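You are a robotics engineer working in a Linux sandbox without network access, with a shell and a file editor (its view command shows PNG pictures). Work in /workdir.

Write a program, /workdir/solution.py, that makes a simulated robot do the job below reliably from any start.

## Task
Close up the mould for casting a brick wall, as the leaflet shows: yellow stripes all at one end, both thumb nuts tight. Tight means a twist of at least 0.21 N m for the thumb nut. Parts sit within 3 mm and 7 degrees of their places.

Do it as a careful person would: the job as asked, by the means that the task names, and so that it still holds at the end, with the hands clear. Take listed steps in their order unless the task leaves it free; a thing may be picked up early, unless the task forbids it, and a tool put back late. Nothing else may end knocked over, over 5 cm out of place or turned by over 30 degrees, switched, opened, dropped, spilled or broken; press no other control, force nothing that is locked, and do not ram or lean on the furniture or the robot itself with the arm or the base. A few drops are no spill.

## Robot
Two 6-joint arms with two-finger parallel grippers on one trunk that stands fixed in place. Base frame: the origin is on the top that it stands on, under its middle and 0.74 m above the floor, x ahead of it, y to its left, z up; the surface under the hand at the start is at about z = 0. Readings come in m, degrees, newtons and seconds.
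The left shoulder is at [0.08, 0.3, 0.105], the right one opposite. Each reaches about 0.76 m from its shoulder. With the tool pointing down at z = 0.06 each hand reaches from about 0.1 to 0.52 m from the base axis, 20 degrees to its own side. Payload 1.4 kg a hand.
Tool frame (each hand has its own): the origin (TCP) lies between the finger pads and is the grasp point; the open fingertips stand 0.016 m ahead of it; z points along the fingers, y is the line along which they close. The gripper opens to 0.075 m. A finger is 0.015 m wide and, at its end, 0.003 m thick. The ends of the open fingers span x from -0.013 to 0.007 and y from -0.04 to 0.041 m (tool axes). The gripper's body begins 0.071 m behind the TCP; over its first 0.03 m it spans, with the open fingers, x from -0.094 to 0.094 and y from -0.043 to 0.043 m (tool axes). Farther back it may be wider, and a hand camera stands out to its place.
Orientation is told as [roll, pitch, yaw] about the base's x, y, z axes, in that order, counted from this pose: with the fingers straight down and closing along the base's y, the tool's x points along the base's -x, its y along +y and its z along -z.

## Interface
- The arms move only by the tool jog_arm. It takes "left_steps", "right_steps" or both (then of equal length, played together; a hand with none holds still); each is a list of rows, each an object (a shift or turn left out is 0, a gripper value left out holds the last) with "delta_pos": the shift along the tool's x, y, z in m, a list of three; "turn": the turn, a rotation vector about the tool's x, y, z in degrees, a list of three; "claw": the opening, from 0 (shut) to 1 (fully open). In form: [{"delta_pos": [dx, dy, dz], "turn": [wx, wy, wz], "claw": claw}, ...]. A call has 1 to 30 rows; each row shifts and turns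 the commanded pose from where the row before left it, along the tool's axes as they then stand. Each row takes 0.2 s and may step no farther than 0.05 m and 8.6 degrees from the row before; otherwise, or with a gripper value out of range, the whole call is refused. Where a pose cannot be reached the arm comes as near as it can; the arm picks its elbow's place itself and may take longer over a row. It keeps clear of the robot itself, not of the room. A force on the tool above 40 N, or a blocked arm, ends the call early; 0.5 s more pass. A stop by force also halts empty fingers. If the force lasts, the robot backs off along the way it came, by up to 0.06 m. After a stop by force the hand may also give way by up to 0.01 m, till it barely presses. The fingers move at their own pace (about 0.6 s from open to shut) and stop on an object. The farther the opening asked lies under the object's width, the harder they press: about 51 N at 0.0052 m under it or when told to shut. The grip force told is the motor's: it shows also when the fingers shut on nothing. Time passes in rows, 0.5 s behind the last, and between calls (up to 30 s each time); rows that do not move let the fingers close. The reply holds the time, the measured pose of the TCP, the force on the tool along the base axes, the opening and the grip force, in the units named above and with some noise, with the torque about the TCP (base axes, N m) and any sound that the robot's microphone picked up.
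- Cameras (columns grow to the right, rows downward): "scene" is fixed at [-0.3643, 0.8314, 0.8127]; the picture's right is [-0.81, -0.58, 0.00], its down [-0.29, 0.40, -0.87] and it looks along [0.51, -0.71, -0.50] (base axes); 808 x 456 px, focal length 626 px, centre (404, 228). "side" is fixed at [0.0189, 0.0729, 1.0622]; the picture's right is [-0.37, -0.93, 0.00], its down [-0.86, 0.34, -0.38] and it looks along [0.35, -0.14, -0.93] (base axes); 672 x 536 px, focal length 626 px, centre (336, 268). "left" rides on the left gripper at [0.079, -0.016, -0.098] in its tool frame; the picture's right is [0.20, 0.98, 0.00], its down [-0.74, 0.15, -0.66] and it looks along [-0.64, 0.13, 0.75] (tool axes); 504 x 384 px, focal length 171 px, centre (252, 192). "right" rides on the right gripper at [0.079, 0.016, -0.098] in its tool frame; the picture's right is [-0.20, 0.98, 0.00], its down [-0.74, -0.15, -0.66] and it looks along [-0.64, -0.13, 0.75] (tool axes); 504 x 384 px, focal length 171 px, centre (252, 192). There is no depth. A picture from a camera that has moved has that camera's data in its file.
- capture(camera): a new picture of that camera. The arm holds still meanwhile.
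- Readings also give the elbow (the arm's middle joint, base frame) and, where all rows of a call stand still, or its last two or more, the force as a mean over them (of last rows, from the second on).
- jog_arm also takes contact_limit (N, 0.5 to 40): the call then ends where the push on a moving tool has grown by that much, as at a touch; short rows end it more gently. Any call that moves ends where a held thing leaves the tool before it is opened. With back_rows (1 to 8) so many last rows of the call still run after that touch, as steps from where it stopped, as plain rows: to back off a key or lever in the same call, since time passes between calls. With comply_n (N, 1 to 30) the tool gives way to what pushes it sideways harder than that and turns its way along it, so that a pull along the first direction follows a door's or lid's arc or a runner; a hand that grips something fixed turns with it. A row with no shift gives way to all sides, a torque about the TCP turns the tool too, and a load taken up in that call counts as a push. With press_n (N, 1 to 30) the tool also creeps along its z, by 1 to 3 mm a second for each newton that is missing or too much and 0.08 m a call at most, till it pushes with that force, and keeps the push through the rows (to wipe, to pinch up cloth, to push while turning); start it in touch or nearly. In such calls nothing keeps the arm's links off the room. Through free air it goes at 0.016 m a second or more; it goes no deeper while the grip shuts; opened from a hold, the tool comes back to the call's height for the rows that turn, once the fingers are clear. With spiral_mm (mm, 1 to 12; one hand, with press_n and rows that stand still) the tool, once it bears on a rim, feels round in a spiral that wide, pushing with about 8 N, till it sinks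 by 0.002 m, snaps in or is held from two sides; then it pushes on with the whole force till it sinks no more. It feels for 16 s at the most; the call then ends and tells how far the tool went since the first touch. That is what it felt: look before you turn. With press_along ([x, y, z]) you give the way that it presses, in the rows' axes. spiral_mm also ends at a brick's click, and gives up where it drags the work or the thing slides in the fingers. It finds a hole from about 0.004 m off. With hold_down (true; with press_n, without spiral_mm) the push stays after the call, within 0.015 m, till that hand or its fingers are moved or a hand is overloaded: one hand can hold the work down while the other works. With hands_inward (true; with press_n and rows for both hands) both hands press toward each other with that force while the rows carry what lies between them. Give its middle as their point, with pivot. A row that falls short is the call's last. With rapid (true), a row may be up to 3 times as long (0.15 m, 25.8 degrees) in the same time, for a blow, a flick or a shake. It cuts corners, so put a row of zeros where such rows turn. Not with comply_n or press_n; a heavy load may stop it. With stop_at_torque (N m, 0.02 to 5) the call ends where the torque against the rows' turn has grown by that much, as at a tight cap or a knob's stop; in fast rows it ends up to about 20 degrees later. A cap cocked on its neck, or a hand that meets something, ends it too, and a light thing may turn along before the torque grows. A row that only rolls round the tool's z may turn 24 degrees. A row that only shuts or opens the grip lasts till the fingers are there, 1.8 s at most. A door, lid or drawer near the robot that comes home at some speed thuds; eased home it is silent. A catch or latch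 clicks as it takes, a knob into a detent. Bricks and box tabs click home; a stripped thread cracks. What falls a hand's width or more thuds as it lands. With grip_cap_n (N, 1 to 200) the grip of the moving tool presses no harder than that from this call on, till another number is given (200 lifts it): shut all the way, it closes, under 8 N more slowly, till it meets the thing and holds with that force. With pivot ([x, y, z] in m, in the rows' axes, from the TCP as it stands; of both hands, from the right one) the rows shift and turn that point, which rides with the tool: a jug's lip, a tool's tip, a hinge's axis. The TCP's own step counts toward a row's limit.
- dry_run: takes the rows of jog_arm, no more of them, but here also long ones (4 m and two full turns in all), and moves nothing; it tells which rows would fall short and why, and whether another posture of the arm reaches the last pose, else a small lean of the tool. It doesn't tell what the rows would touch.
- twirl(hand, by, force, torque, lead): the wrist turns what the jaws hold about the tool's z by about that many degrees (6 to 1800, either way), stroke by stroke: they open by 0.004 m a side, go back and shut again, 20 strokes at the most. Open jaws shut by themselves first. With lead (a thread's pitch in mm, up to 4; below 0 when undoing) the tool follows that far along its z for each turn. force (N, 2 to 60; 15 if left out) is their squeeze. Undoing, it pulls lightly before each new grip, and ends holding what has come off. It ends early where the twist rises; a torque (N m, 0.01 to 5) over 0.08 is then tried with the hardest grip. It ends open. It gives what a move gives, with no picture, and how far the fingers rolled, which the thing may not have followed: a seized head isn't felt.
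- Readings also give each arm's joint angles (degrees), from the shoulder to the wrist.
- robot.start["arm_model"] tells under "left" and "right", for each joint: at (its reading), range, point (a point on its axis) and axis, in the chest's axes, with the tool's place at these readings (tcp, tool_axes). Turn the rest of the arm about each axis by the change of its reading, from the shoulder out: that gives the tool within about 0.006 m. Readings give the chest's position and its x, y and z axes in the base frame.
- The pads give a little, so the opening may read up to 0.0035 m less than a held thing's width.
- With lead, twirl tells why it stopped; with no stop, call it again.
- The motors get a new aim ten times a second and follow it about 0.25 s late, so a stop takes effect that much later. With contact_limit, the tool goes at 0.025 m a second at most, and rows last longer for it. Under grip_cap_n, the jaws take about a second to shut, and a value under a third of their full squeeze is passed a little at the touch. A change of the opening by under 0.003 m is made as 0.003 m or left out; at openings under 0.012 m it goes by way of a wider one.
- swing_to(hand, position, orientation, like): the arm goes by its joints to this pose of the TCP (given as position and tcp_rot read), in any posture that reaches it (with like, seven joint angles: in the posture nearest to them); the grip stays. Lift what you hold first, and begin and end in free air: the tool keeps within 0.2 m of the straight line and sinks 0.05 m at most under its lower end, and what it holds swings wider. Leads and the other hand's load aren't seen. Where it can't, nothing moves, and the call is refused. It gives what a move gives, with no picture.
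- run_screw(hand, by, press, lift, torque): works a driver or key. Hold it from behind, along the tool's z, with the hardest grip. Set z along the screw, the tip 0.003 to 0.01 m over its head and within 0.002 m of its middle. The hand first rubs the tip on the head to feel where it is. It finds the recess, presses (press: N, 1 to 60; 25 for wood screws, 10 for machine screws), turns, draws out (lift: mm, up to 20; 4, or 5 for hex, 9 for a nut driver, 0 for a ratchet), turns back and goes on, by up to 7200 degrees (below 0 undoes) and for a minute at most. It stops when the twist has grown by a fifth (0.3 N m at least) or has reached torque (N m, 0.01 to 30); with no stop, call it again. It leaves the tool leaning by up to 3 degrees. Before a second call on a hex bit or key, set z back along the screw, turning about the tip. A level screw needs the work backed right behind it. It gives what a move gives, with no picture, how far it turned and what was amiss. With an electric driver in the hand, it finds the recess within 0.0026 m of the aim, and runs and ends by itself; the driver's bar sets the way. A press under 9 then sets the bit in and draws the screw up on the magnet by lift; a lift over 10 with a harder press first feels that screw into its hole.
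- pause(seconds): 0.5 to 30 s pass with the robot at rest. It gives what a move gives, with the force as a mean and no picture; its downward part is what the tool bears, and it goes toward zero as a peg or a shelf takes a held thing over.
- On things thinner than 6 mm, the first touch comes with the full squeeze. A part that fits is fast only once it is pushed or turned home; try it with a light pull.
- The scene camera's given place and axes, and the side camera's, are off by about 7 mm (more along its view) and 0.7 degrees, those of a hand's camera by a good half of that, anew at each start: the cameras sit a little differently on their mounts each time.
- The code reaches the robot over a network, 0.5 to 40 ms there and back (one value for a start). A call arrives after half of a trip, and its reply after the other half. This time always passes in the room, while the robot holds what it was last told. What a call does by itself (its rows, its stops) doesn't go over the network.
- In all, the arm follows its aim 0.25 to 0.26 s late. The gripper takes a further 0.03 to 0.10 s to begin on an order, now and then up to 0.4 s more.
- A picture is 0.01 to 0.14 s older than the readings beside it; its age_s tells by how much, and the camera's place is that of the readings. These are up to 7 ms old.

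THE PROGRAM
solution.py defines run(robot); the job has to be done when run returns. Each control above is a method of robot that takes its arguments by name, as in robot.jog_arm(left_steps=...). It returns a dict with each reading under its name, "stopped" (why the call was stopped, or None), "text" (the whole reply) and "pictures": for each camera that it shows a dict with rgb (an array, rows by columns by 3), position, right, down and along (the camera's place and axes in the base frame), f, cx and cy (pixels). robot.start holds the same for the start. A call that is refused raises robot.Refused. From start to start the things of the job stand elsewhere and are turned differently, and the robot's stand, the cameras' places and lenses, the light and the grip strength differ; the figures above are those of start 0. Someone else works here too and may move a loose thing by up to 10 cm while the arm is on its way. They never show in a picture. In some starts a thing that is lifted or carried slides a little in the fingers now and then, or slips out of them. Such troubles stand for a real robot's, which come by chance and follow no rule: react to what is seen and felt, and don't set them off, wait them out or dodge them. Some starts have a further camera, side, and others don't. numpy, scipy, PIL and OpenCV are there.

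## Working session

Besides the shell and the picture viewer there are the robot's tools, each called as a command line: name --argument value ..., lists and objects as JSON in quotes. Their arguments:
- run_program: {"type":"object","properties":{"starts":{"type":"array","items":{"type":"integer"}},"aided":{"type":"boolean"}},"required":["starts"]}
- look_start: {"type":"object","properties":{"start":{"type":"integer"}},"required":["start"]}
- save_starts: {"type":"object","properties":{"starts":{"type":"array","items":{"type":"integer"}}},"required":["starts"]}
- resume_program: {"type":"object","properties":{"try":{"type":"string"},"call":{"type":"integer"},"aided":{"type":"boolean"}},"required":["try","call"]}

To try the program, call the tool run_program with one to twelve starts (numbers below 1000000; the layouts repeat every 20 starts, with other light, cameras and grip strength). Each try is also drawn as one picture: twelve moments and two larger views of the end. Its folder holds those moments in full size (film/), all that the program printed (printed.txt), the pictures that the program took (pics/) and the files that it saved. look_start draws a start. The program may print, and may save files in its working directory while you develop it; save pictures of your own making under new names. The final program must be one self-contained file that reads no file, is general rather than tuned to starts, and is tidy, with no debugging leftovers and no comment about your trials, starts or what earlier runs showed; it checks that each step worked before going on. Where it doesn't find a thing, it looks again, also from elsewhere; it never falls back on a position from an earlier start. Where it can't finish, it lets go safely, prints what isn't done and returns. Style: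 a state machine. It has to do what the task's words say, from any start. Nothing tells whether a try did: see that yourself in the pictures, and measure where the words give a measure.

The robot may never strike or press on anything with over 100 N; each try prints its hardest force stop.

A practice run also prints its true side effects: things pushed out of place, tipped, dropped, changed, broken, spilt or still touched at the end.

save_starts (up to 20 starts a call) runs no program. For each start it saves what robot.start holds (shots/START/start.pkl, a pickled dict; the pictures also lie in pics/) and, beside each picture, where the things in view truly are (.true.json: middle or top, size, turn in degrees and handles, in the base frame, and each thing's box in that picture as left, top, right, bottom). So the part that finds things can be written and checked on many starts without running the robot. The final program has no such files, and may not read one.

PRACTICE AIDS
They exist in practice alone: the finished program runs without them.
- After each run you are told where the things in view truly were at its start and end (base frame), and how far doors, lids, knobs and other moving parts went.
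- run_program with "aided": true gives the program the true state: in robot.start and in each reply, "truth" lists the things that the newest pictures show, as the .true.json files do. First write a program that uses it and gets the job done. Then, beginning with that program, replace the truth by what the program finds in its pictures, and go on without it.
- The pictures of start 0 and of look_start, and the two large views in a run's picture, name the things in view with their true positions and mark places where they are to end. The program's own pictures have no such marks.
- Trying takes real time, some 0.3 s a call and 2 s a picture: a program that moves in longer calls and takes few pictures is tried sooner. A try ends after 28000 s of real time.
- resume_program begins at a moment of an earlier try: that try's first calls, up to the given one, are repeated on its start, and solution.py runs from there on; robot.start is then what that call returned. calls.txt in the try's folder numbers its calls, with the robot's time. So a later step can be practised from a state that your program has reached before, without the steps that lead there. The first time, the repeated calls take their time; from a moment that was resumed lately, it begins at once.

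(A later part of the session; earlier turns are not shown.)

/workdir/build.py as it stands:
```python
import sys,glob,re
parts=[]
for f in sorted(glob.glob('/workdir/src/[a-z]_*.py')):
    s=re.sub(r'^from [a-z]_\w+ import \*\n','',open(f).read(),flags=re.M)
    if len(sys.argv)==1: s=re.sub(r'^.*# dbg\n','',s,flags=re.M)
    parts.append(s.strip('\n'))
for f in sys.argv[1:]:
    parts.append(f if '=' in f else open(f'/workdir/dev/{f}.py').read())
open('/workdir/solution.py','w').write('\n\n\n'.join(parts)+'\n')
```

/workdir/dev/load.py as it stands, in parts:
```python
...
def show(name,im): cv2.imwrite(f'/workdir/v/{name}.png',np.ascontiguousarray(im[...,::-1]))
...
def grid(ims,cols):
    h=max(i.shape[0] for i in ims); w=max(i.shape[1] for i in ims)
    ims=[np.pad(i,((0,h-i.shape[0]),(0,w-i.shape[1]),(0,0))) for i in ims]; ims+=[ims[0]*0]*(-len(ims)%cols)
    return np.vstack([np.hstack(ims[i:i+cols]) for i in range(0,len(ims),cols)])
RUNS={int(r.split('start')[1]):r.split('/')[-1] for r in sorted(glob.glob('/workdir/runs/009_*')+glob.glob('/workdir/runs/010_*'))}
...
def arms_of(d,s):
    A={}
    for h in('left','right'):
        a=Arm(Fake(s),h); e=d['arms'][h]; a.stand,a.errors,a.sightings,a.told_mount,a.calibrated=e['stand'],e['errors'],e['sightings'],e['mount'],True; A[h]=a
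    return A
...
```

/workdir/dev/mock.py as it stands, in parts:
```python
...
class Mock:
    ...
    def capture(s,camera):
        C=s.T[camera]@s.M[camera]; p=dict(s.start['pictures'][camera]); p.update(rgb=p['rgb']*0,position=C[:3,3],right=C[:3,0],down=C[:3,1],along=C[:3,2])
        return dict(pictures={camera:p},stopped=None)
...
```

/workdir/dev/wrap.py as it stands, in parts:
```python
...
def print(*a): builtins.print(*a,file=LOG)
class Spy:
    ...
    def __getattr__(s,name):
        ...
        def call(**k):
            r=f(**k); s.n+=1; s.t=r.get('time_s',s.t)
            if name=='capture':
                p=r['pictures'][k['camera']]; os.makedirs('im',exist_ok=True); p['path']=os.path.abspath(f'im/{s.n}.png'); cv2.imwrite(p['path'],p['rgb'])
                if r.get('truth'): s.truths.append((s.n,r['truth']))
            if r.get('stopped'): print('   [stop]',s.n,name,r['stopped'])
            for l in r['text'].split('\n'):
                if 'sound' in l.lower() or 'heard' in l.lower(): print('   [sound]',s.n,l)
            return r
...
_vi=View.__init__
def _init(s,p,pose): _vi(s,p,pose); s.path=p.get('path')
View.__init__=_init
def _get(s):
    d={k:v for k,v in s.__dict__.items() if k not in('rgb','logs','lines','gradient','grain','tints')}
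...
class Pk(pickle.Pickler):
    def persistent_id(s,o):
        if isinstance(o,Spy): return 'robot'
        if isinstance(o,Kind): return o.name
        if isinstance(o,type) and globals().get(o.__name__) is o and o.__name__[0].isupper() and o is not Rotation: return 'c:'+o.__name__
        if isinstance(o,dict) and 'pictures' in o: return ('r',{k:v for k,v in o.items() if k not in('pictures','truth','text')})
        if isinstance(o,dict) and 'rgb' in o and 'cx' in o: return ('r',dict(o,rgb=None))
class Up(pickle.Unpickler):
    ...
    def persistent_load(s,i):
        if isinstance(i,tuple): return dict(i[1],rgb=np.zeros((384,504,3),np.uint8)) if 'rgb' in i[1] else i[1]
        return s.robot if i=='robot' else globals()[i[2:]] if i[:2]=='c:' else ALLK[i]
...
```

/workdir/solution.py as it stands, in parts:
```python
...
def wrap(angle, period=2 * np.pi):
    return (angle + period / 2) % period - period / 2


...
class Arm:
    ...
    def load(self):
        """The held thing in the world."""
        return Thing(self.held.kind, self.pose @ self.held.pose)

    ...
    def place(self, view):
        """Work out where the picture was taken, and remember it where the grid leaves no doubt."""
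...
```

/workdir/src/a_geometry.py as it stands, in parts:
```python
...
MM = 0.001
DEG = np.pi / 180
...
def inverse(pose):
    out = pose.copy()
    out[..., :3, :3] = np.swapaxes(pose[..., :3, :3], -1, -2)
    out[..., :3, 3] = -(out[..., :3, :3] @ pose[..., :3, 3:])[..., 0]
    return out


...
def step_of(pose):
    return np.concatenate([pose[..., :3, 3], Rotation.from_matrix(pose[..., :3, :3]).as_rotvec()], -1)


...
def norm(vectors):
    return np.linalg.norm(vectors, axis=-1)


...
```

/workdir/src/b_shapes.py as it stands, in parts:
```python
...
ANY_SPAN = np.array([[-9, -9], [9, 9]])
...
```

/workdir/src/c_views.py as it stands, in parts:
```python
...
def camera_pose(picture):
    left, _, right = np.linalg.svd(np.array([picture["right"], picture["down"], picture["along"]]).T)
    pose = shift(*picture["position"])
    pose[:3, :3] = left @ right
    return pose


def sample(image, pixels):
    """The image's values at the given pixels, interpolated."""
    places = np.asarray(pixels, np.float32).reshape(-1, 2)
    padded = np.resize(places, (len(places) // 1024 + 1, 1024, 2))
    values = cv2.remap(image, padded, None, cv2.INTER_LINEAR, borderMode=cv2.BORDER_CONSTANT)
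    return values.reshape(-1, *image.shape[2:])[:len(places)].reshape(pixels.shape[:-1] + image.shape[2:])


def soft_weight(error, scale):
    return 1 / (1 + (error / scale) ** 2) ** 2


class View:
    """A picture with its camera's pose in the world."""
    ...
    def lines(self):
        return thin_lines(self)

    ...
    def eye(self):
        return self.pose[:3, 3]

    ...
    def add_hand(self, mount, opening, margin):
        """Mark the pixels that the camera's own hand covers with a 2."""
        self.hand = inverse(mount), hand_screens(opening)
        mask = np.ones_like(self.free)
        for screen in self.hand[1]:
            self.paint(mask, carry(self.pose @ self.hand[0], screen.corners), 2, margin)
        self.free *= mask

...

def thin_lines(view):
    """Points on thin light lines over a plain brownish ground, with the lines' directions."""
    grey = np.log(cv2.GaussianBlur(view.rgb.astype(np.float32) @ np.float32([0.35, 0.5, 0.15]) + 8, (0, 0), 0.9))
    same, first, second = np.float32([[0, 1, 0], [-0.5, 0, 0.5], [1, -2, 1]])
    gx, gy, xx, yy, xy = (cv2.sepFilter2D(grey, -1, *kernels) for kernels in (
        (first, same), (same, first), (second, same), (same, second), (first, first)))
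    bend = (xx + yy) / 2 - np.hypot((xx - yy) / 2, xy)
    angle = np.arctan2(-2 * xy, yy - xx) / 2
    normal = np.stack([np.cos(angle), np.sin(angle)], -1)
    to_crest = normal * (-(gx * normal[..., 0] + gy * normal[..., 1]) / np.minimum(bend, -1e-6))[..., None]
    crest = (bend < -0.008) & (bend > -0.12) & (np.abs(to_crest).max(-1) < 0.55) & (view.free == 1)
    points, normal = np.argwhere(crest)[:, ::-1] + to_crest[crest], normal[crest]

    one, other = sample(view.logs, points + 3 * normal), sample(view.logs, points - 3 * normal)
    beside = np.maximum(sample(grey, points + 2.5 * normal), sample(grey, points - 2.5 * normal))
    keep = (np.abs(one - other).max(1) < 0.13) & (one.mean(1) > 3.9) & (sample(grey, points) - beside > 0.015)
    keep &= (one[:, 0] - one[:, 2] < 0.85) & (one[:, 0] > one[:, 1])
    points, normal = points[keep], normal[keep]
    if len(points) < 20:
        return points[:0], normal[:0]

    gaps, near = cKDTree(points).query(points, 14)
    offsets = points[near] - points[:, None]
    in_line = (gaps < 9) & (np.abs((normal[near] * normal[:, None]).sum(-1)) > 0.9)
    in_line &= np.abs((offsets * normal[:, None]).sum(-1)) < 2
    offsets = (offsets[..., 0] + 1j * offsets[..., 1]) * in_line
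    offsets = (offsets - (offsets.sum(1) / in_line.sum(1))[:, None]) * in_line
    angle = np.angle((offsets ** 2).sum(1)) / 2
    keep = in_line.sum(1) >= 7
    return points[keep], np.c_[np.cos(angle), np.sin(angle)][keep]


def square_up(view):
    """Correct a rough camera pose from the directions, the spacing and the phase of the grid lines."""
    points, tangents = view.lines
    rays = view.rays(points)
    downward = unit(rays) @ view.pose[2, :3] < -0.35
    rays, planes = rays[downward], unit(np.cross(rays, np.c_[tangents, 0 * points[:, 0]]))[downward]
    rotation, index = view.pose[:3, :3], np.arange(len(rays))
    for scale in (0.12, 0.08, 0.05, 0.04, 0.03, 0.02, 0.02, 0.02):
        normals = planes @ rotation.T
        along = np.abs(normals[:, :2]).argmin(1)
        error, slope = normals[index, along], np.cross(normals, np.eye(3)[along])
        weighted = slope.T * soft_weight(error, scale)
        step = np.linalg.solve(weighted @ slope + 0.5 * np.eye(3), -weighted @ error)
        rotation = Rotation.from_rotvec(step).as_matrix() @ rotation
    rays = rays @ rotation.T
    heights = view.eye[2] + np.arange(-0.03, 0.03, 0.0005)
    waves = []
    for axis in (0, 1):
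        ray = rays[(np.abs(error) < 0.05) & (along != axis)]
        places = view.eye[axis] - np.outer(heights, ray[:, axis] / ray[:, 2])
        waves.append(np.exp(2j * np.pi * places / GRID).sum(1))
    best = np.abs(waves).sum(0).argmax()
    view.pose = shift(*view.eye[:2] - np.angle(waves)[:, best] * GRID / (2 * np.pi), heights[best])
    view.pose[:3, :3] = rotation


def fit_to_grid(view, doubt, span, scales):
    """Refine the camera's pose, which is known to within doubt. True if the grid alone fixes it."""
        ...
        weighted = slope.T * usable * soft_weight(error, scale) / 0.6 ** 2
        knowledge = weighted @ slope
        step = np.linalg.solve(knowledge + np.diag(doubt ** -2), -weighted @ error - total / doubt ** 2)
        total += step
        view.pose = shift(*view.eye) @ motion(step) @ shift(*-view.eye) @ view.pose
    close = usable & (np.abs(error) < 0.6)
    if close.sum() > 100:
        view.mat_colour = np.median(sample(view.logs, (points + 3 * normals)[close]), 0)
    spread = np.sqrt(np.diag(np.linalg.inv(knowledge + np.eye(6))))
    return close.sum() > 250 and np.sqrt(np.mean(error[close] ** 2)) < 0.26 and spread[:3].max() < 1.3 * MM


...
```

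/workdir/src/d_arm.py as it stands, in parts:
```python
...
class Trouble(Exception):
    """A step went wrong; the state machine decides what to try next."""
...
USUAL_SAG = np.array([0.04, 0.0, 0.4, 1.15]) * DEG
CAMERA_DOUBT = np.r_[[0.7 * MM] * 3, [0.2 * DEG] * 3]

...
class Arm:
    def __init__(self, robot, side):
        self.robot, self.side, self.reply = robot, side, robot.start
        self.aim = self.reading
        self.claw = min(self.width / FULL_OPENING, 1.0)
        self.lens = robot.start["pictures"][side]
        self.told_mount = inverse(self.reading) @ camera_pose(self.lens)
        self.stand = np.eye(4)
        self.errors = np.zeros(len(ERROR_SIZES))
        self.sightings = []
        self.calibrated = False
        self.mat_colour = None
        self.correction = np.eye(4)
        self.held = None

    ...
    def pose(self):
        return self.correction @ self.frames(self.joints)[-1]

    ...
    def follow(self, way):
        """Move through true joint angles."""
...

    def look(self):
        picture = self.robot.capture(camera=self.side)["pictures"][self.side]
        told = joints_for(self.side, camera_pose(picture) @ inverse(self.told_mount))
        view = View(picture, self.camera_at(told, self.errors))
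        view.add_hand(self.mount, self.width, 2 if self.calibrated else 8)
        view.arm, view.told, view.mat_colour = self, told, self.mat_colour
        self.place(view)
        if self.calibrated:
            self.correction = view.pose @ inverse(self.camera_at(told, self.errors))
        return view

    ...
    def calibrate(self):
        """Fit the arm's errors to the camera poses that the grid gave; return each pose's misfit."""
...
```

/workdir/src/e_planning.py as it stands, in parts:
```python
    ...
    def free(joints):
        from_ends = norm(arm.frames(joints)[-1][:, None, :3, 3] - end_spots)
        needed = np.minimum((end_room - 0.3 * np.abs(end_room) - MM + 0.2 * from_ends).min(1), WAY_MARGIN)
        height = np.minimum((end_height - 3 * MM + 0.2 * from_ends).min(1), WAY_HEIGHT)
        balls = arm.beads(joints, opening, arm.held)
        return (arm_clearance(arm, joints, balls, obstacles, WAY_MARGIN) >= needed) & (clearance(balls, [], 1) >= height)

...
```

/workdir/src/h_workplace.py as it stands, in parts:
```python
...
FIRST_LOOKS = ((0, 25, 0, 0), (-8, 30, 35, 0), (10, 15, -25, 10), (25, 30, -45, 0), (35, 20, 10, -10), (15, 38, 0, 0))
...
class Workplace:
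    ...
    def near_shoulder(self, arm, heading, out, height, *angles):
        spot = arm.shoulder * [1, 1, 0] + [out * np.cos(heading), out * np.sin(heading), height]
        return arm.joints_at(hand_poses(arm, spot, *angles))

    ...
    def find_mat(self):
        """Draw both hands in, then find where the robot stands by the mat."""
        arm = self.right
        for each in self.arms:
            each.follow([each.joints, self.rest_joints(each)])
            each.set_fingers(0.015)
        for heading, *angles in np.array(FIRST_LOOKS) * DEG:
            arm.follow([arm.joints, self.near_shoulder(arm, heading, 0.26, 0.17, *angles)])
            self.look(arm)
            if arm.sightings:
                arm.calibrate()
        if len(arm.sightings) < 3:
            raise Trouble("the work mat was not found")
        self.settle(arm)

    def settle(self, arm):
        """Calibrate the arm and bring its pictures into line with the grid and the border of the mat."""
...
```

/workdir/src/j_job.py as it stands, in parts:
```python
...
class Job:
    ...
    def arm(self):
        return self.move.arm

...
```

run_program --starts '[106]' --aided true

```text
start 106: the program ran to its end; ended at 0 s after 0 calls; force stops 0; side effects: none; picture: runs/011_start106/film.png
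truly, at the start (base frame, m): mould clamp base middle [0.293, -0.234, 0.04], turned -89.0 degrees; lower mould half middle [0.142, -0.079, 0.009], turned -74.0 degrees; window core middle [0.283, 0.003, 0.013], turned 30.0 degrees; door core middle [0.37, -0.138, 0.013], turned -11.0 degrees; window core middle [0.173, 0.033, 0.013], turned -41.0 degrees; round vent core middle [0.225, -0.223, 0.013], turned -146.0 degrees; upper mould half middle [0.435, 0.014, 0.008], turned -98.0 degrees; plywood clamp plate middle [0.43, -0.225, 0.015], turned -90.0 degrees; pressure collar middle [0.132, -0.381, 0.005], turned -165.0 degrees; pressure collar middle [0.195, -0.38, 0.005], turned -16.0 degrees; pouring cup middle [0.359, -0.44, 0.018], turned -17.0 degrees; air riser middle [0.219, -0.18, 0.019], turned -175.0 degrees; air riser middle [0.346, -0.485, 0.019], turned -70.0 degrees; thumb nut middle [0.293, -0.393, 0.008], turned -113.0 degrees; thumb nut middle [0.303, -0.466, 0.008], turned -24.0 degrees; slate roof middle [0.43, 0.235, 0.026], turned -90.0 degrees
truly, at the end (base frame, m): mould clamp base middle [0.293, -0.234, 0.04], turned -89.0 degrees; lower mould half middle [0.142, -0.079, 0.009], turned -74.0 degrees; window core middle [0.283, 0.003, 0.013], turned 30.0 degrees; door core middle [0.37, -0.138, 0.013], turned -11.0 degrees; window core middle [0.173, 0.033, 0.013], turned -41.0 degrees; round vent core middle [0.225, -0.223, 0.013], turned -146.0 degrees; upper mould half middle [0.435, 0.014, 0.008], turned -98.0 degrees; plywood clamp plate middle [0.43, -0.225, 0.015], turned -90.0 degrees; pressure collar middle [0.132, -0.381, 0.005], turned -165.0 degrees; pressure collar middle [0.195, -0.38, 0.005], turned -16.0 degrees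; pouring cup middle [0.359, -0.44, 0.018], turned -17.0 degrees; air riser middle [0.219, -0.18, 0.019], turned -175.0 degrees; air riser middle [0.346, -0.485, 0.019], turned -70.0 degrees; thumb nut middle [0.293, -0.393, 0.008], turned -113.0 degrees; thumb nut middle [0.303, -0.466, 0.008], turned -24.0 degrees; slate roof middle [0.43, 0.235, 0.026], turned -90.0 degrees
^^^^^^^^^^^^^^^^^^^
  File "solution.py", line 1769, in save
    with open(name,'wb') as f: Pk(f).dump(o)
                               ~~~~~~~~~~^^^
RecursionError: maximum recursion depth exceeded
```

```bash
cd /workdir; python3 - <<'E'
def sub(f,a,b,n=1):
    s=open(f).read(); assert a in s,(f,a); open(f,'w').write(s.replace(a,b,n))
f='dev/wrap.py'
sub(f,"return ('r',{k:v for k,v in o.items() if k not in('pictures','truth','text')})","return pickle.dumps({k:v for k,v in o.items() if k not in('pictures','truth','text')})")
sub(f,"return ('r',dict(o,rgb=None))","return pickle.dumps(dict(o,rgb=None))")
sub(f,"if isinstance(i,tuple): return dict(i[1],rgb=np.zeros((384,504,3),np.uint8)) if 'rgb' in i[1] else i[1]","if isinstance(i,bytes): i=pickle.loads(i); return dict(i,rgb=np.zeros((384,504,3),np.uint8)) if 'rgb' in i else i")
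E
cat > dev/t_ck.py <<'E'
import pickle
src=open('/workdir/solution.py').read(); G={'__name__':'zz'}; exec(src,G)
class R:
    start=pickle.load(open('/workdir/shots/0/start.pkl','rb')); Refused=Exception
j=G['Job'](G['Spy'](R())); G['save']((j,'x'),'/tmp/x.pkl'); print(G['restore']('/tmp/x.pkl')[0].place.right.reading)
E
python3 build.py wrap 'STOP=lambda j,s: s=="choose" and j.seats[1].part'; cd dev; python3 t_ck.py; wc -l ../solution.py
```

```text
[[-1.0  0.0  0.0  0.4]
 [ 0.0  1.0  0.0 -0.3]
 [-0.0  0.0 -1.0  0.1]
 [ 0.0  0.0  0.0  1.0]]
1795 ../solution.py
```

run_program --starts '[106]' --aided true

```text
start 106: the program ran to its end; ended at 20 s after 16 calls; force stops 0; side effects: none; picture: runs/012_start106/film.png
truly, at the start (base frame, m): mould clamp base middle [0.293, -0.234, 0.04], turned -89.0 degrees; lower mould half middle [0.142, -0.079, 0.009], turned -74.0 degrees; window core middle [0.283, 0.003, 0.013], turned 30.0 degrees; door core middle [0.37, -0.138, 0.013], turned -11.0 degrees; window core middle [0.173, 0.033, 0.013], turned -41.0 degrees; round vent core middle [0.225, -0.223, 0.013], turned -146.0 degrees; upper mould half middle [0.435, 0.014, 0.008], turned -98.0 degrees; plywood clamp plate middle [0.43, -0.225, 0.015], turned -90.0 degrees; pressure collar middle [0.132, -0.381, 0.005], turned -165.0 degrees; pressure collar middle [0.195, -0.38, 0.005], turned -16.0 degrees; pouring cup middle [0.359, -0.44, 0.018], turned -17.0 degrees; air riser middle [0.219, -0.18, 0.019], turned -175.0 degrees; air riser middle [0.346, -0.485, 0.019], turned -70.0 degrees; thumb nut middle [0.293, -0.393, 0.008], turned -113.0 degrees; thumb nut middle [0.303, -0.466, 0.008], turned -24.0 degrees; slate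 roof middle [0.43, 0.235, 0.026], turned -90.0 degrees
truly, at the end (base frame, m): mould clamp base middle [0.293, -0.234, 0.04], turned -89.0 degrees; lower mould half middle [0.142, -0.079, 0.009], turned -74.0 degrees; window core middle [0.283, 0.003, 0.013], turned 30.0 degrees; door core middle [0.37, -0.138, 0.013], turned -11.0 degrees; window core middle [0.173, 0.033, 0.013], turned -41.0 degrees; round vent core middle [0.225, -0.223, 0.013], turned -146.0 degrees; upper mould half middle [0.435, 0.014, 0.008], turned -98.0 degrees; plywood clamp plate middle [0.43, -0.225, 0.015], turned -90.0 degrees; pressure collar middle [0.132, -0.381, 0.005], turned -165.0 degrees; pressure collar middle [0.195, -0.38, 0.005], turned -16.0 degrees; pouring cup middle [0.359, -0.44, 0.018], turned -17.0 degrees; air riser middle [0.219, -0.18, 0.019], turned -175.0 degrees; air riser middle [0.346, -0.485, 0.019], turned -70.0 degrees; thumb nut middle [0.293, -0.393, 0.008], turned -113.0 degrees; thumb nut middle [0.303, -0.466, 0.008], turned -24.0 degrees; grooved timber post middle [0.26, 0.273, 0.041], turned -90.0 degrees
586, in calibrate
    place.find_mat()
    ~~~~~~~~~~~~~~^^
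  File "solution.py", line 1421, in find_mat
    raise Trouble("the work mat was not found")
<run_path>.Trouble: the work mat was not found
```

```bash
cd /workdir; cat runs/012*/log.txt
```

```text
[0 0s] calibrate
Traceback (most recent call last):
  File "solution.py", line 1787, in run
    else: job.work(getattr(job,name))
          ~~~~~~~~^^^^^^^^^^^^^^^^^^^
  File "solution.py", line 1715, in work
    state = state()
  File "solution.py", line 1586, in calibrate
    place.find_mat()
    ~~~~~~~~~~~~~~^^
  File "solution.py", line 1421, in find_mat
    raise Trouble("the work mat was not found")
<run_path>.Trouble: the work mat was not found

END 16 calls 20.5 s; real 11
```

```bash
cd /workdir; cat > dev/t_mat.py <<'E'
from load import *
import json
run=glob.glob('/workdir/runs/012*')[0]; ims=[]
class R: start=pickle.load(open('/workdir/shots/6/start.pkl','rb'))
a=Arm(R,'right')
for f in sorted(glob.glob(run+'/pics/0*_right.json'))[1:]:
    p=json.load(open(f)); p['rgb']=cv2.imread(f[:-4]+'png')[...,::-1].copy()
    v=View(p,camera_pose(p)); v.add_hand(a.mount,.015,8); P=v.lines[0]; p0=v.pose.copy()
    if len(P)>40:
        square_up(v); ok=fit_to_grid(v,40*CAMERA_DOUBT,ANY_SPAN,(3,2,1,.7,.5,.4,.4)); print(len(P),ok,step_of(inverse(p0)@v.pose)*np.r_[[1000]*3,[57]*3])
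    im=p['rgb'].copy(); im[v.free==2]//=2; im[P[:,1].round().astype(int),P[:,0].round().astype(int)]=(0,255,255); ims.append(im)
show('a',grid(ims,3))
E
cd dev; python3 t_mat.py
```

```text
1815 False [-38.98  14.33  23.98   4.43   1.23  -0.12]
1735 False [ 15.21 -11.63   3.97   3.45  -0.27  -1.4 ]
1838 False [ 23.16 -10.71  -9.     5.01   1.23   0.52]
1734 False [29.57  1.16 -7.46  3.71  2.44 -1.02]
1728 True [-5.98 11.85 21.91  3.7   0.84 -2.38]
1899 False [ 1.61 -1.8  21.48  4.2   1.07 -0.64]
```

View /workdir/v/a.png

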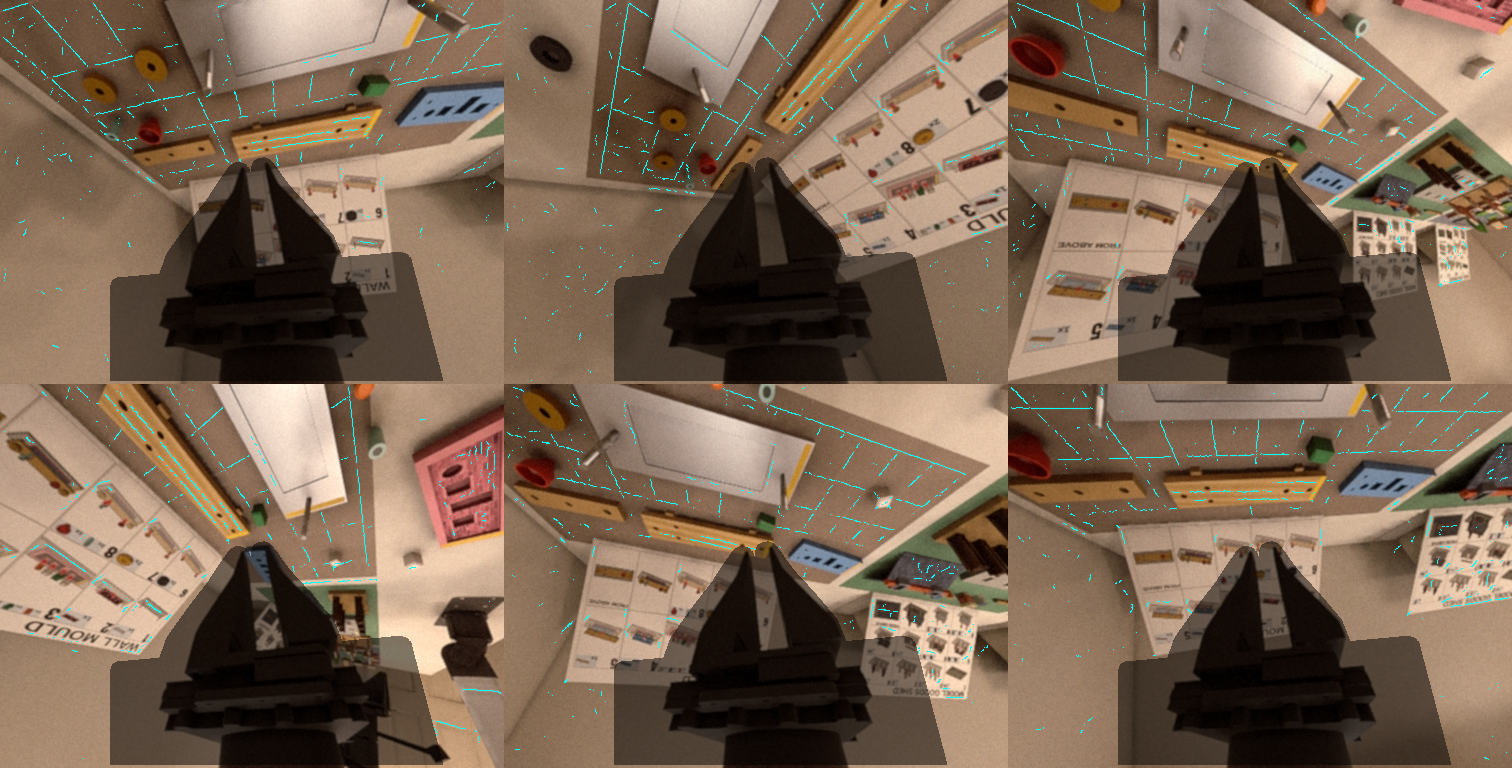

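```bash
cd /workdir; ls shots; cat > dev/t_q.py <<'E'
from load import *
fs=[(r.split('/')[-1],r+'/pics/000_%s.png') for r in sorted(glob.glob('/workdir/shots/*')+glob.glob('/workdir/runs/01[02]*'))]
for n,f in fs:
    o=''
    for h in('left','right'):
        im=cv2.imread(f%h).astype(np.float32); g=im.mean(2)
        hp=g-cv2.GaussianBlur(g,(0,0),3); m=(cv2.blur(np.abs(cv2.Sobel(cv2.GaussianBlur(g,(0,0),3),-1,1,0))+np.abs(cv2.Sobel(cv2.GaussianBlur(g,(0,0),3),-1,0,1)),(9,9))<6)&(g>70)
        s=cv2.GaussianBlur(hp,(0,0),1)
        gx=np.hypot(cv2.Scharr(g,-1,1,0),cv2.Scharr(g,-1,0,1)); g2=cv2.GaussianBlur(g,(0,0),2); gy=np.hypot(cv2.Scharr(g2,-1,1,0),cv2.Scharr(g2,-1,0,1))
        k=(gy>np.percentile(gy,99)); r=np.percentile(gx[k]/gy[k],85); sig=2/np.sqrt(r*r-1)
        o+=f' | {hp[m].std():.1f} {s[m].std():.2f} b{sig:.2f} L{np.median(g):.0f}'
    print(n[-8:],o,end='\n' )
E
cd dev; python3 t_q.py | paste - -
```

```text
0
1
10
11
12
13
14
15
16
17
18
19
2
3
4
5
6
7
8
9
start101  | 2.4 1.15 b0.72 L109 | 1.8 0.80 b0.63 L104	start103  | 2.7 1.53 b0.81 L127 | 1.5 0.71 b0.97 L121
start104  | 3.1 1.46 b0.74 L122 | 1.5 0.76 b0.82 L98	start107  | 2.0 1.07 b0.89 L113 | 1.8 0.85 b0.69 L100
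start108  | 3.3 1.51 b0.70 L106 | 1.4 0.80 b0.84 L125	start109  | 2.1 1.04 b0.76 L119 | 2.9 1.23 b0.64 L108
start110  | 2.5 1.24 b0.73 L122 | 1.9 0.91 b0.70 L112	start112  | 2.8 1.36 b0.76 L133 | 1.6 0.86 b0.77 L110
start114  | 3.6 1.47 b0.62 L104 | 1.6 0.81 b0.74 L131	start116  | 2.5 1.11 b0.63 L99 | 1.6 0.75 b0.75 L113
start118  | 1.9 0.98 b0.79 L113 | 1.0 0.62 b1.16 L114	start119  | 2.1 1.16 b0.85 L108 | 2.1 1.02 b0.71 L116
start106  | 2.2 1.30 b0.95 L131 | 2.5 1.20 b1.05 L110	0  | 1.9 0.99 b0.81 L105 | 2.0 0.97 b0.77 L117
1  | 2.0 1.16 b0.89 L130 | 2.5 1.16 b0.82 L106	10  | 3.6 1.39 b0.57 L120 | 2.2 1.07 b0.92 L115
11  | 2.6 1.31 b0.79 L106 | 1.4 0.79 b0.82 L106	12  | 3.4 1.39 b0.60 L111 | 2.0 0.98 b0.74 L116
13  | 2.4 1.27 b0.75 L119 | 2.0 0.84 b0.58 L116	14  | 2.1 1.10 b0.78 L117 | 1.4 0.74 b0.79 L124
15  | 3.9 1.69 b0.58 L110 | 1.9 0.95 b0.82 L115	16  | 1.4 0.95 b1.06 L122 | 2.3 0.93 b0.60 L107
17  | 2.1 1.22 b0.86 L120 | 2.2 1.00 b0.77 L112	18  | 2.1 1.04 b0.74 L114 | 2.6 1.15 b0.72 L102
19  | 2.2 1.29 b0.94 L127 | 2.0 1.03 b0.78 L125	2  | 2.2 1.18 b0.84 L97 | 2.1 1.04 b0.79 L115
3  | 2.2 1.37 b1.01 L123 | 0.8 0.43 b0.83 L116	4  | 2.1 1.19 b0.85 L121 | 2.4 1.11 b0.88 L109
5  | 3.6 1.68 b0.74 L111 | 2.4 1.06 b0.67 L115	6  | 2.5 1.27 b0.76 L123 | 1.8 0.88 b0.74 L111
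7  | 2.4 1.21 b0.95 L123 | 1.8 0.86 b0.78 L109	8  | 2.4 1.22 b0.75 L128 | 1.3 0.79 b0.88 L115
9  | 2.7 1.30 b0.75 L119 | 1.6 0.90 b0.83 L102	
```

```bash
cd /workdir; python3 - <<'E'
f='src/c_views.py'
s=open(f).read()
a=s.index('def thin_lines'); b=s.index('def square_up')
s=s[:a]+'''def thin_lines(view):
    """Points on thin light lines over a plain brownish ground, with the lines' directions."""
    grey = np.log(cv2.GaussianBlur(view.rgb.astype(np.float32) @ np.float32([0.35, 0.45, 0.2]) + 8, (0, 0), 0.9))
    same, first, second = np.float32([[0, 1, 0], [-0.5, 0, 0.5], [1, -2, 1]])
    xx, yy, xy = (cv2.sepFilter2D(grey, -1, *kernels) for kernels in ((second, same), (same, second), (first, first)))
    bend = np.hypot((xx - yy) / 2, xy) - (xx + yy) / 2
    doubled = cv2.GaussianBlur(np.dstack([yy - xx, -2 * xy]) * np.clip(bend, 0, 0.03)[..., None], (0, 0), 2.5)
    crest = (bend > 0.005) & (bend < 0.12) & (view.free == 1)
    angle = np.arctan2(doubled[crest][:, 1], doubled[crest][:, 0]) / 2
    points, normals = np.argwhere(crest)[:, ::-1], np.c_[np.cos(angle), np.sin(angle)]
    tangents = normals @ [[0, 1], [-1, 0]]

    strip = np.arange(-3, 4)[:, None, None] * normals + np.arange(-4.5, 5, 1.5)[:, None, None, None] * tangents
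    profiles = sample(grey, points + strip)
    before, here, after = profiles.mean(0)[2:5]
    bend = 2 * here - before - after
    to_crest = (after - before) / 2 / np.maximum(bend, 1e-6)
    rise = profiles[:, 3] - np.maximum(profiles[:, 0], profiles[:, 6])
    keep = (bend > 0.006) & (np.abs(to_crest[:, None] * normals).max(1) < 0.55)
    keep &= np.minimum(rise[:3].mean(0), rise[4:].mean(0)) > np.maximum(0.01, 0.5 * rise.mean(0))
    points, normals = (points + to_crest[:, None] * normals)[keep], normals[keep]

    one, other = sample(view.logs, points + 3 * normals), sample(view.logs, points - 3 * normals)
    plain = (np.abs(one - other).max(1) < 0.13) & (one.mean(1) > 3.9)
    plain &= (one[:, 0] - one[:, 2] < 0.85) & (one[:, 0] > one[:, 1])
    return points[plain], tangents[keep][plain]


'''+s[b:]
s=s.replace('''    spread = np.sqrt(np.diag(np.linalg.inv(knowledge + np.eye(6))))
''','''    spread = np.sqrt(np.diag(np.linalg.inv(knowledge + np.eye(6))))
    view.stats = close.sum(), np.sqrt(np.mean(error[close] ** 2)), close.sum() / usable.sum(), spread[:3].max() * 1000  # dbg
''')
s=s.replace('''    places = np.asarray(pixels, np.float32).reshape(-1, 2)
''','''    places = np.asarray(pixels, np.float32).reshape(-1, 2)
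''')
open(f,'w').write(s)
E
cd dev; sed -i 's/print(len(P),ok,/print(len(P),ok,np.array(v.stats),/' t_mat.py; python3 t_mat.py
cat > t_cal.py <<'E'
from load import *
from multiprocessing import Pool
def one(s):
    d=load(RUNS[s]); A=arms_of(d,s); o=''
    for v in d['V']:
        a=A[v.side]; v.arm=a; v.free[:]=0; v.free[3:-3,3:-3]=1; v.add_hand(a.mount,.015,3)
    for a in A.values():
        for k in range(2):
            a.sightings=[]; st=[]
            for v in d['V']:
                if v.arm is a: a.place(v); st.append(getattr(v,'stats',[0]*4))
            r=a.calibrate()
        o+=f' {len(r)}/{len(st)} res {np.median(r):.2f} {r.max():.2f} {np.median(st,0)}'
    return f'{s}'+o
cv2.setNumThreads(1)
for r in Pool(2).imap(one,[100,101,103,104,108,109,114,118]): print(r)
E
python3 t_cal.py
```

```text
1667 True [821.     0.23   0.64   0.33] [ 9.86  6.53 16.78  4.29  1.25 -0.11]
1689 False [314.     0.32   0.25   0.38] [ 10.19 -15.88  -5.43   0.86   0.94  -0.34]
1759 False [836.     0.28   0.63   0.32] [-8.3  13.64 18.74  2.89  2.81  2.36]
1552 True [323.     0.25   0.28   0.59] [ 21.68  13.45 -16.78   3.17   2.79  -0.49]
1683 True [801.     0.23   0.69   0.31] [-6.53 11.61 21.74  3.64  0.9  -2.32]
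1742 True [845.     0.24   0.73   0.22] [ 1.41 -2.91 20.31  3.83  1.15 -0.66]
100 10/12 res 0.49 0.77 [1146.5     0.14    0.93    0.32] 19/19 res 0.43 0.93 [1074.      0.15    0.97    0.3 ]
101 8/11 res 0.47 0.72 [949.     0.15   0.87   0.32] 21/22 res 0.50 0.99 [854.     0.13   0.92   0.32]
103 8/11 res 0.31 0.60 [565.     0.16   0.92   0.74] 18/22 res 0.39 0.80 [885.      nan   0.84   0.33]
104 8/11 res 0.47 0.75 [817.     0.16   0.9    0.54] 19/22 res 0.47 1.00 [997.5    0.16   0.9    0.35]
108 8/11 res 0.44 0.79 [1296.      0.17    0.95    0.25] 21/22 res 0.56 0.82 [1225.      0.16    0.92    0.33]
109 8/11 res 0.45 0.56 [907.     0.16   0.93   0.61] 20/22 res 0.47 0.81 [974.5    0.14   0.89   0.34]
114 7/11 res 0.54 0.65 [698.     0.17   0.88   0.9 ] 22/22 res 0.54 1.07 [1058.      0.16    0.89    0.33]
118 7/11 res 0.36 0.62 [838.     0.16   0.83   0.38] 19/22 res 0.58 1.25 [797.5    0.18   0.87   0.43]
numpy/_core/fromnumeric.py:3860: RuntimeWarning: Mean of empty slice.
  return _methods._mean(a, axis=axis, dtype=dtype,
numpy/_core/_methods.py:144: RuntimeWarning: invalid value encountered in scalar divide
  ret = ret.dtype.type(ret / rcount)
```

View /workdir/v/a.png

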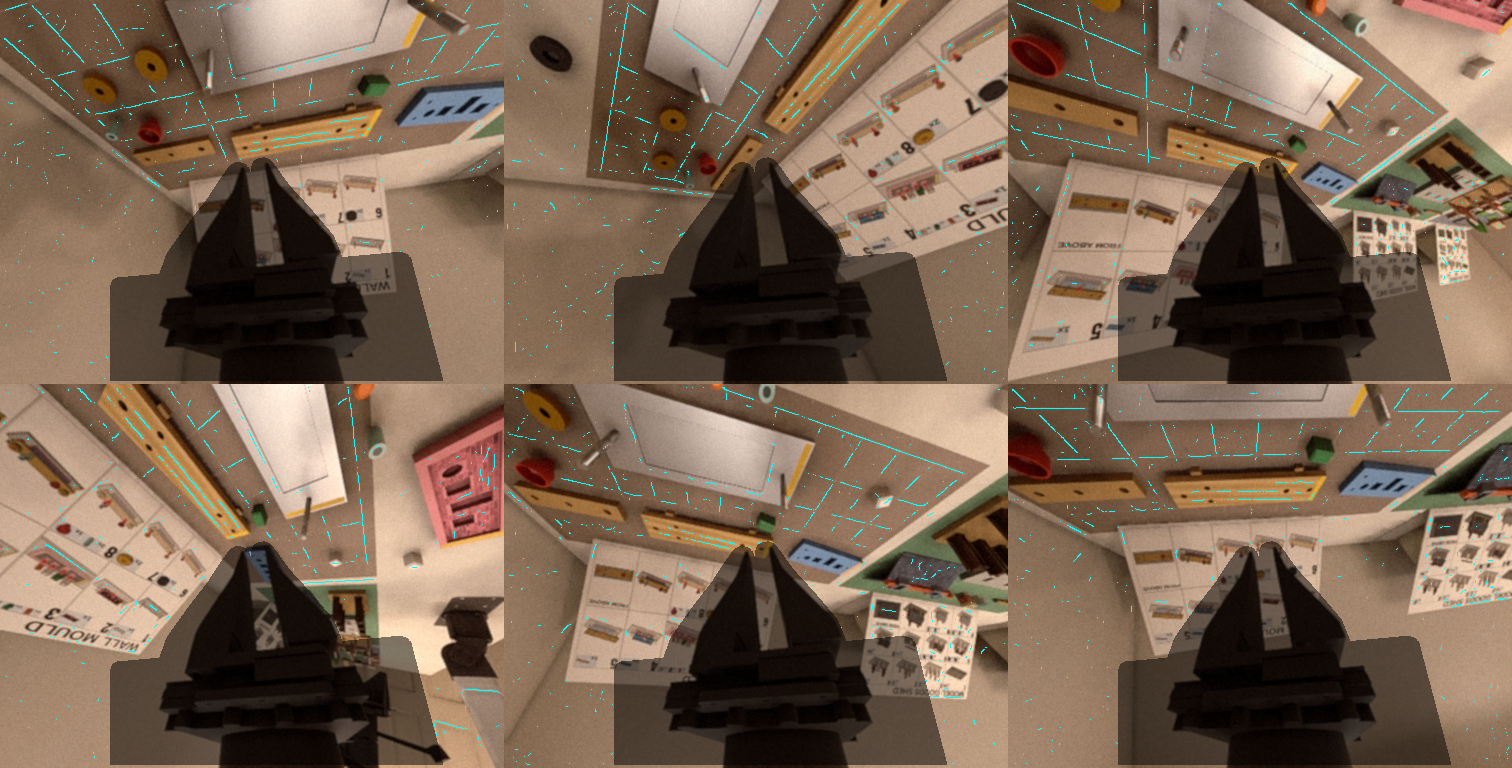

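```bash
cd /workdir; python3 - <<'E'
def sub(f,a,b,n=1):
    s=open(f).read(); assert a in s,(f,a); open(f,'w').write(s.replace(a,b,n))
f='src/c_views.py'
sub(f,'''    one, other = sample(view.logs, points + 3 * normals), sample(view.logs, points - 3 * normals)
    plain = (np.abs(one - other).max(1) < 0.13) & (one.mean(1) > 3.9)
    plain &= (one[:, 0] - one[:, 2] < 0.85) & (one[:, 0] > one[:, 1])
    return points[plain], tangents[keep][plain]
''','''    one, other = (sample(cv2.blur(view.logs, (3, 3)), points + side * normals) for side in (-3.5, 3.5))
    tint = (one + other)[:, ::2] / 2 - (one + other)[:, 1:2] / 2
    plain = (np.abs(one - other).max(1) < 0.13) & (one.mean(1) > 3.9) & (tint[:, 0] > 0) & (tint @ [1, -1] < 0.85)
    plain &= cKDTree(points).query_ball_point(points, 6, return_length=True) >= 6
    if plain.any():
        commonest = cKDTree(tint[plain]).query_ball_point(tint, 0.03, return_length=True).argmax()
        known = view.mat_colour
        plain &= norm(tint - (tint[commonest] if known is None else known[::2] - known[1])) < 0.09
    return points[plain], tangents[keep][plain]
''')
sub(f,"    return close.sum() > 250 and np.sqrt(np.mean(error[close] ** 2)) < 0.26 and spread[:3].max() < 1.3 * MM","    return close.sum() > max(250, 0.6 * usable.sum()) and spread[:3].max() < 1.3 * MM")
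f='src/d_arm.py'
sub(f,'''    def look(self):
        picture = self.robot.capture(camera=self.side)["pictures"][self.side]
''','''    def photograph(self):
        """A picture; from a grainy camera the mean of several."""
        shots = [self.robot.capture(camera=self.side)["pictures"][self.side] for _ in range(self.shots or 2)]
        frames = np.float32([shot["rgb"] for shot in shots])
        if not self.shots:
            grain = cv2.GaussianBlur((frames[0] - frames[1]).mean(-1), (0, 0), 1).std()
            self.shots = int(np.clip(np.round((grain / USUAL_GRAIN) ** 2), 1, 4))
            print("grain", self.side, grain, self.shots)  # dbg
        return dict(shots[-1], rgb=frames.mean(0))

    def look(self):
        picture = self.photograph()
''')
sub(f,"        self.mat_colour = None\n","        self.mat_colour = None\n        self.shots = 0\n")
sub(f,"CAMERA_DOUBT = ","USUAL_GRAIN = 0.8\nCAMERA_DOUBT = ")
f='dev/wrap.py'
sub(f,"""                p=r['pictures'][k['camera']]; os.makedirs('im',exist_ok=True); p['path']=os.path.abspath(f'im/{s.n}.png'); cv2.imwrite(p['path'],p['rgb'])
""","""                p=r['pictures'][k['camera']]; os.makedirs('im',exist_ok=True); p['path']=os.path.abspath(f'im/{s.n}.png')
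""")
sub(f,"def _init(s,p,pose): _vi(s,p,pose); s.path=p.get('path')","""def _init(s,p,pose):
    _vi(s,p,pose); s.path=p.get('path')
    if s.path: cv2.imwrite(s.path,np.uint8(np.round(s.rgb)))""")
E
cd dev; python3 t_mat.py; python3 t_cal.py 2>/dev/null
```

```text
886 True [740.     0.22   0.95   0.37] [-39.06  14.45  23.92   4.44   1.24  -0.11]
524 True [306.     0.28   0.68   0.65] [-13.42  11.86  31.06   2.54  -0.64  -1.21]
1021 True [845.     0.21   0.92   0.32] [-4.47 15.8  22.03  3.81  2.24  1.89]
569 True [431.     0.21   0.93   0.54] [-19.06   2.45  22.2    3.43   3.46   0.87]
944 False [340.     0.18   0.43   0.85] [-13.82 -21.4  -18.38   2.6    3.22   0.21]
984 True [798.     0.2    0.97   0.27] [ 1.55 -1.96 21.24  4.13  1.09 -0.63]
100 10/12 res 0.47 0.76 [1081.5      nan     nan    0.42] 19/19 res 0.45 0.95 [936.     0.15   1.     0.33]
101 8/11 res 0.46 0.69 [921.     0.14   1.     0.34] 20/22 res 0.45 1.06 [777.5    0.13   1.     0.36]
103 7/11 res 0.27 0.50 [503.     0.15   0.99   0.79] 17/22 res 0.40 0.77 [836.5     nan   0.99   0.35]
104 7/11 res 0.54 0.67 [786.     0.16   0.99   0.54] 19/22 res 0.45 0.98 [797.5     nan    nan   0.38]
108 8/11 res 0.45 0.76 [1185.       nan     nan    0.25] 21/22 res 0.53 0.80 [974.     0.17   0.99   0.38]
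109 8/11 res 0.46 0.52 [887.     0.15   0.99   0.7 ] 20/22 res 0.47 0.82 [863.     0.13   0.99   0.36]
114 7/11 res 0.55 0.65 [656.     0.15   0.99   0.92] 22/22 res 0.52 1.04 [845.     0.15   1.     0.35]
118 7/11 res 0.36 0.62 [800.     0.16   0.99   0.4 ] 19/22 res 0.60 1.23 [681.     0.17   0.99   0.46]
```

```bash
cd /workdir; python3 - <<'E'
def sub(f,a,b,n=1):
    s=open(f).read(); assert a in s,(f,a); open(f,'w').write(s.replace(a,b,n))
f='src/c_views.py'
sub(f,"max(250, 0.6 * usable.sum())","max(250, 0.8 * usable.sum())")
sub(f,"    best = np.abs(waves).sum(0).argmax()","    best = (np.abs(waves).sum(0) * soft_weight(heights - view.eye[2], 0.08)).argmax()")
f='src/h_workplace.py'
sub(f,'''        for heading, *angles in np.array(FIRST_LOOKS) * DEG:
            arm.follow([arm.joints, self.near_shoulder(arm, heading, 0.26, 0.17, *angles)])
            self.look(arm)
            if arm.sightings:
                arm.calibrate()
        if len(arm.sightings) < 3:
            raise Trouble("the work mat was not found")
        self.settle(arm)
''','''        for out in (0.26, 0.29, 0.23):
            for heading, *angles in np.array(FIRST_LOOKS) * DEG:
                arm.follow([arm.joints, self.near_shoulder(arm, heading, out, 0.17, *angles)])
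                self.look(arm)
                if arm.sightings:
                    arm.calibrate()
            if len(arm.sightings) >= 4:
                return self.settle(arm)
        raise Trouble("the work mat was not found")
''')
E
cd dev; python3 t_mat.py; cd ..; python3 build.py wrap 'STOP=lambda j,s: s=="choose" and j.seats[1].part'
```

```text
886 True [740.     0.22   0.95   0.37] [-39.06  14.45  23.92   4.44   1.24  -0.11]
524 False [313.     0.28   0.69   0.64] [-13.41  12.49  31.33   2.68  -0.62  -1.23]
1021 True [865.     0.21   0.94   0.3 ] [-4.27 15.66 22.24  3.84  2.21  1.83]
569 True [431.     0.21   0.93   0.53] [-19.04   2.42  22.18   3.42   3.46   0.87]
944 False [572.     0.24   0.73   0.56] [ 49.6   -3.43 -12.2    4.08   1.29  -1.86]
984 True [798.     0.2    0.97   0.27] [ 1.55 -1.96 21.24  4.13  1.09 -0.63]
```

run_program --starts '[106]' --aided true

```text
start 106: the program ran to its end; ended at 165 s after 190 calls; force stops 0; side effects: wm lower is still touched; picture: runs/013_start106/film.png
truly, at the start (base frame, m): mould clamp base middle [0.293, -0.234, 0.04], turned -89.0 degrees; lower mould half middle [0.142, -0.079, 0.009], turned -74.0 degrees; window core middle [0.283, 0.003, 0.013], turned 30.0 degrees; door core middle [0.37, -0.138, 0.013], turned -11.0 degrees; window core middle [0.173, 0.033, 0.013], turned -41.0 degrees; round vent core middle [0.225, -0.223, 0.013], turned -146.0 degrees; upper mould half middle [0.435, 0.014, 0.008], turned -98.0 degrees; plywood clamp plate middle [0.43, -0.225, 0.015], turned -90.0 degrees; pressure collar middle [0.132, -0.381, 0.005], turned -165.0 degrees; pressure collar middle [0.195, -0.38, 0.005], turned -16.0 degrees; pouring cup middle [0.359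, -0.44, 0.018], turned -17.0 degrees; air riser middle [0.219, -0.18, 0.019], turned -175.0 degrees; air riser middle [0.346, -0.485, 0.019], turned -70.0 degrees; thumb nut middle [0.293, -0.393, 0.008], turned -113.0 degrees; thumb nut middle [0.303, -0.466, 0.008], turned -24.0 degrees; slate roof middle [0.43, 0.235, 0.026], turned -90.0 degrees
truly, at the end (base frame, m): mould clamp base middle [0.293, -0.234, 0.04], turned -89.0 degrees; lower mould half middle [0.142, -0.078, 0.048], turned -74.0 degrees; window core middle [0.283, 0.003, 0.013], turned 30.0 degrees; door core middle [0.37, -0.138, 0.013], turned -11.0 degrees; window core middle [0.173, 0.033, 0.013], turned -41.0 degrees; round vent core middle [0.225, -0.223, 0.013], turned -146.0 degrees; upper mould half middle [0.435, 0.014, 0.008], turned -98.0 degrees; plywood clamp plate middle [0.43, -0.225, 0.015], turned -90.0 degrees; pressure collar middle [0.132, -0.381, 0.005], turned -165.0 degrees; pressure collar middle [0.195, -0.38, 0.005], turned -16.0 degrees; pouring cup middle [0.359, -0.44, 0.018], turned -17.0 degrees; air riser middle [0.219, -0.18, 0.019], turned -175.0 degrees; air riser middle [0.346, -0.485, 0.019], turned -70.0 degrees; thumb nut middle [0.293, -0.393, 0.008], turned -113.0 degrees; thumb nut middle [0.303, -0.466, 0.008], turned -24.0 degrees; grooved timber post middle [0.26, 0.273, 0.041], turned -90.0 degrees
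^^^^^^^^^^^^^^^^^^^^^^^^^^^^^^^^^^^^^^^^^^^^
  File "solution.py", line 1635, in go
    raise Trouble(f"the {self.arm.side} arm found no free way")
<run_path>.Trouble: the right arm found no free way
```

```bash
cd /workdir; cat runs/013*/log.txt
```

```text
[0 0s] calibrate
grain right 3.01877 4
grain left 1.0751872 2
[146 109s] identify
doubtful collar 0.69 [-103.1 -465.4    5.0]
  then 1.15
doubtful window core 0.72 [-62.2 -51.8  12.5]
  then 0.48
missing ['window core']
[177 154s] choose
== lower mould half right 0.1 lean 0
[177 154s] approach
  183 approach 0.94 1.32 [ 0.1 -0.0 -0.0]
[183 159s] grip
  at grasp [ 0.3  0.4  0.4 -0.0 -0.2 -0.2]
  189 grip 0.67 w52.8 [ 1.1  0.3 -0.0] [-1.1 -1.3 20.7]
[190 165s] carry
Traceback (most recent call last):
  File "solution.py", line 1804, in run
    else: job.work(getattr(job,name))
          ~~~~~~~~^^^^^^^^^^^^^^^^^^^
  File "solution.py", line 1730, in work
    state = state()
  File "solution.py", line 1672, in carry
    self.go(self.aim_for(max(seat.depth + 0.008, WAY_HEIGHT - self.seat_pose(seat)[2, 3])))
    ~~~~~~~^^^^^^^^^^^^^^^^^^^^^^^^^^^^^^^^^^^^^^^^^^^^^^^^^^^^^^^^^^^^^^^^^^^^^^^^^^^^^^^^
  File "solution.py", line 1635, in go
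    raise Trouble(f"the {self.arm.side} arm found no free way")
<run_path>.Trouble: the right arm found no free way

END 190 calls 164.9 s; real 135
```

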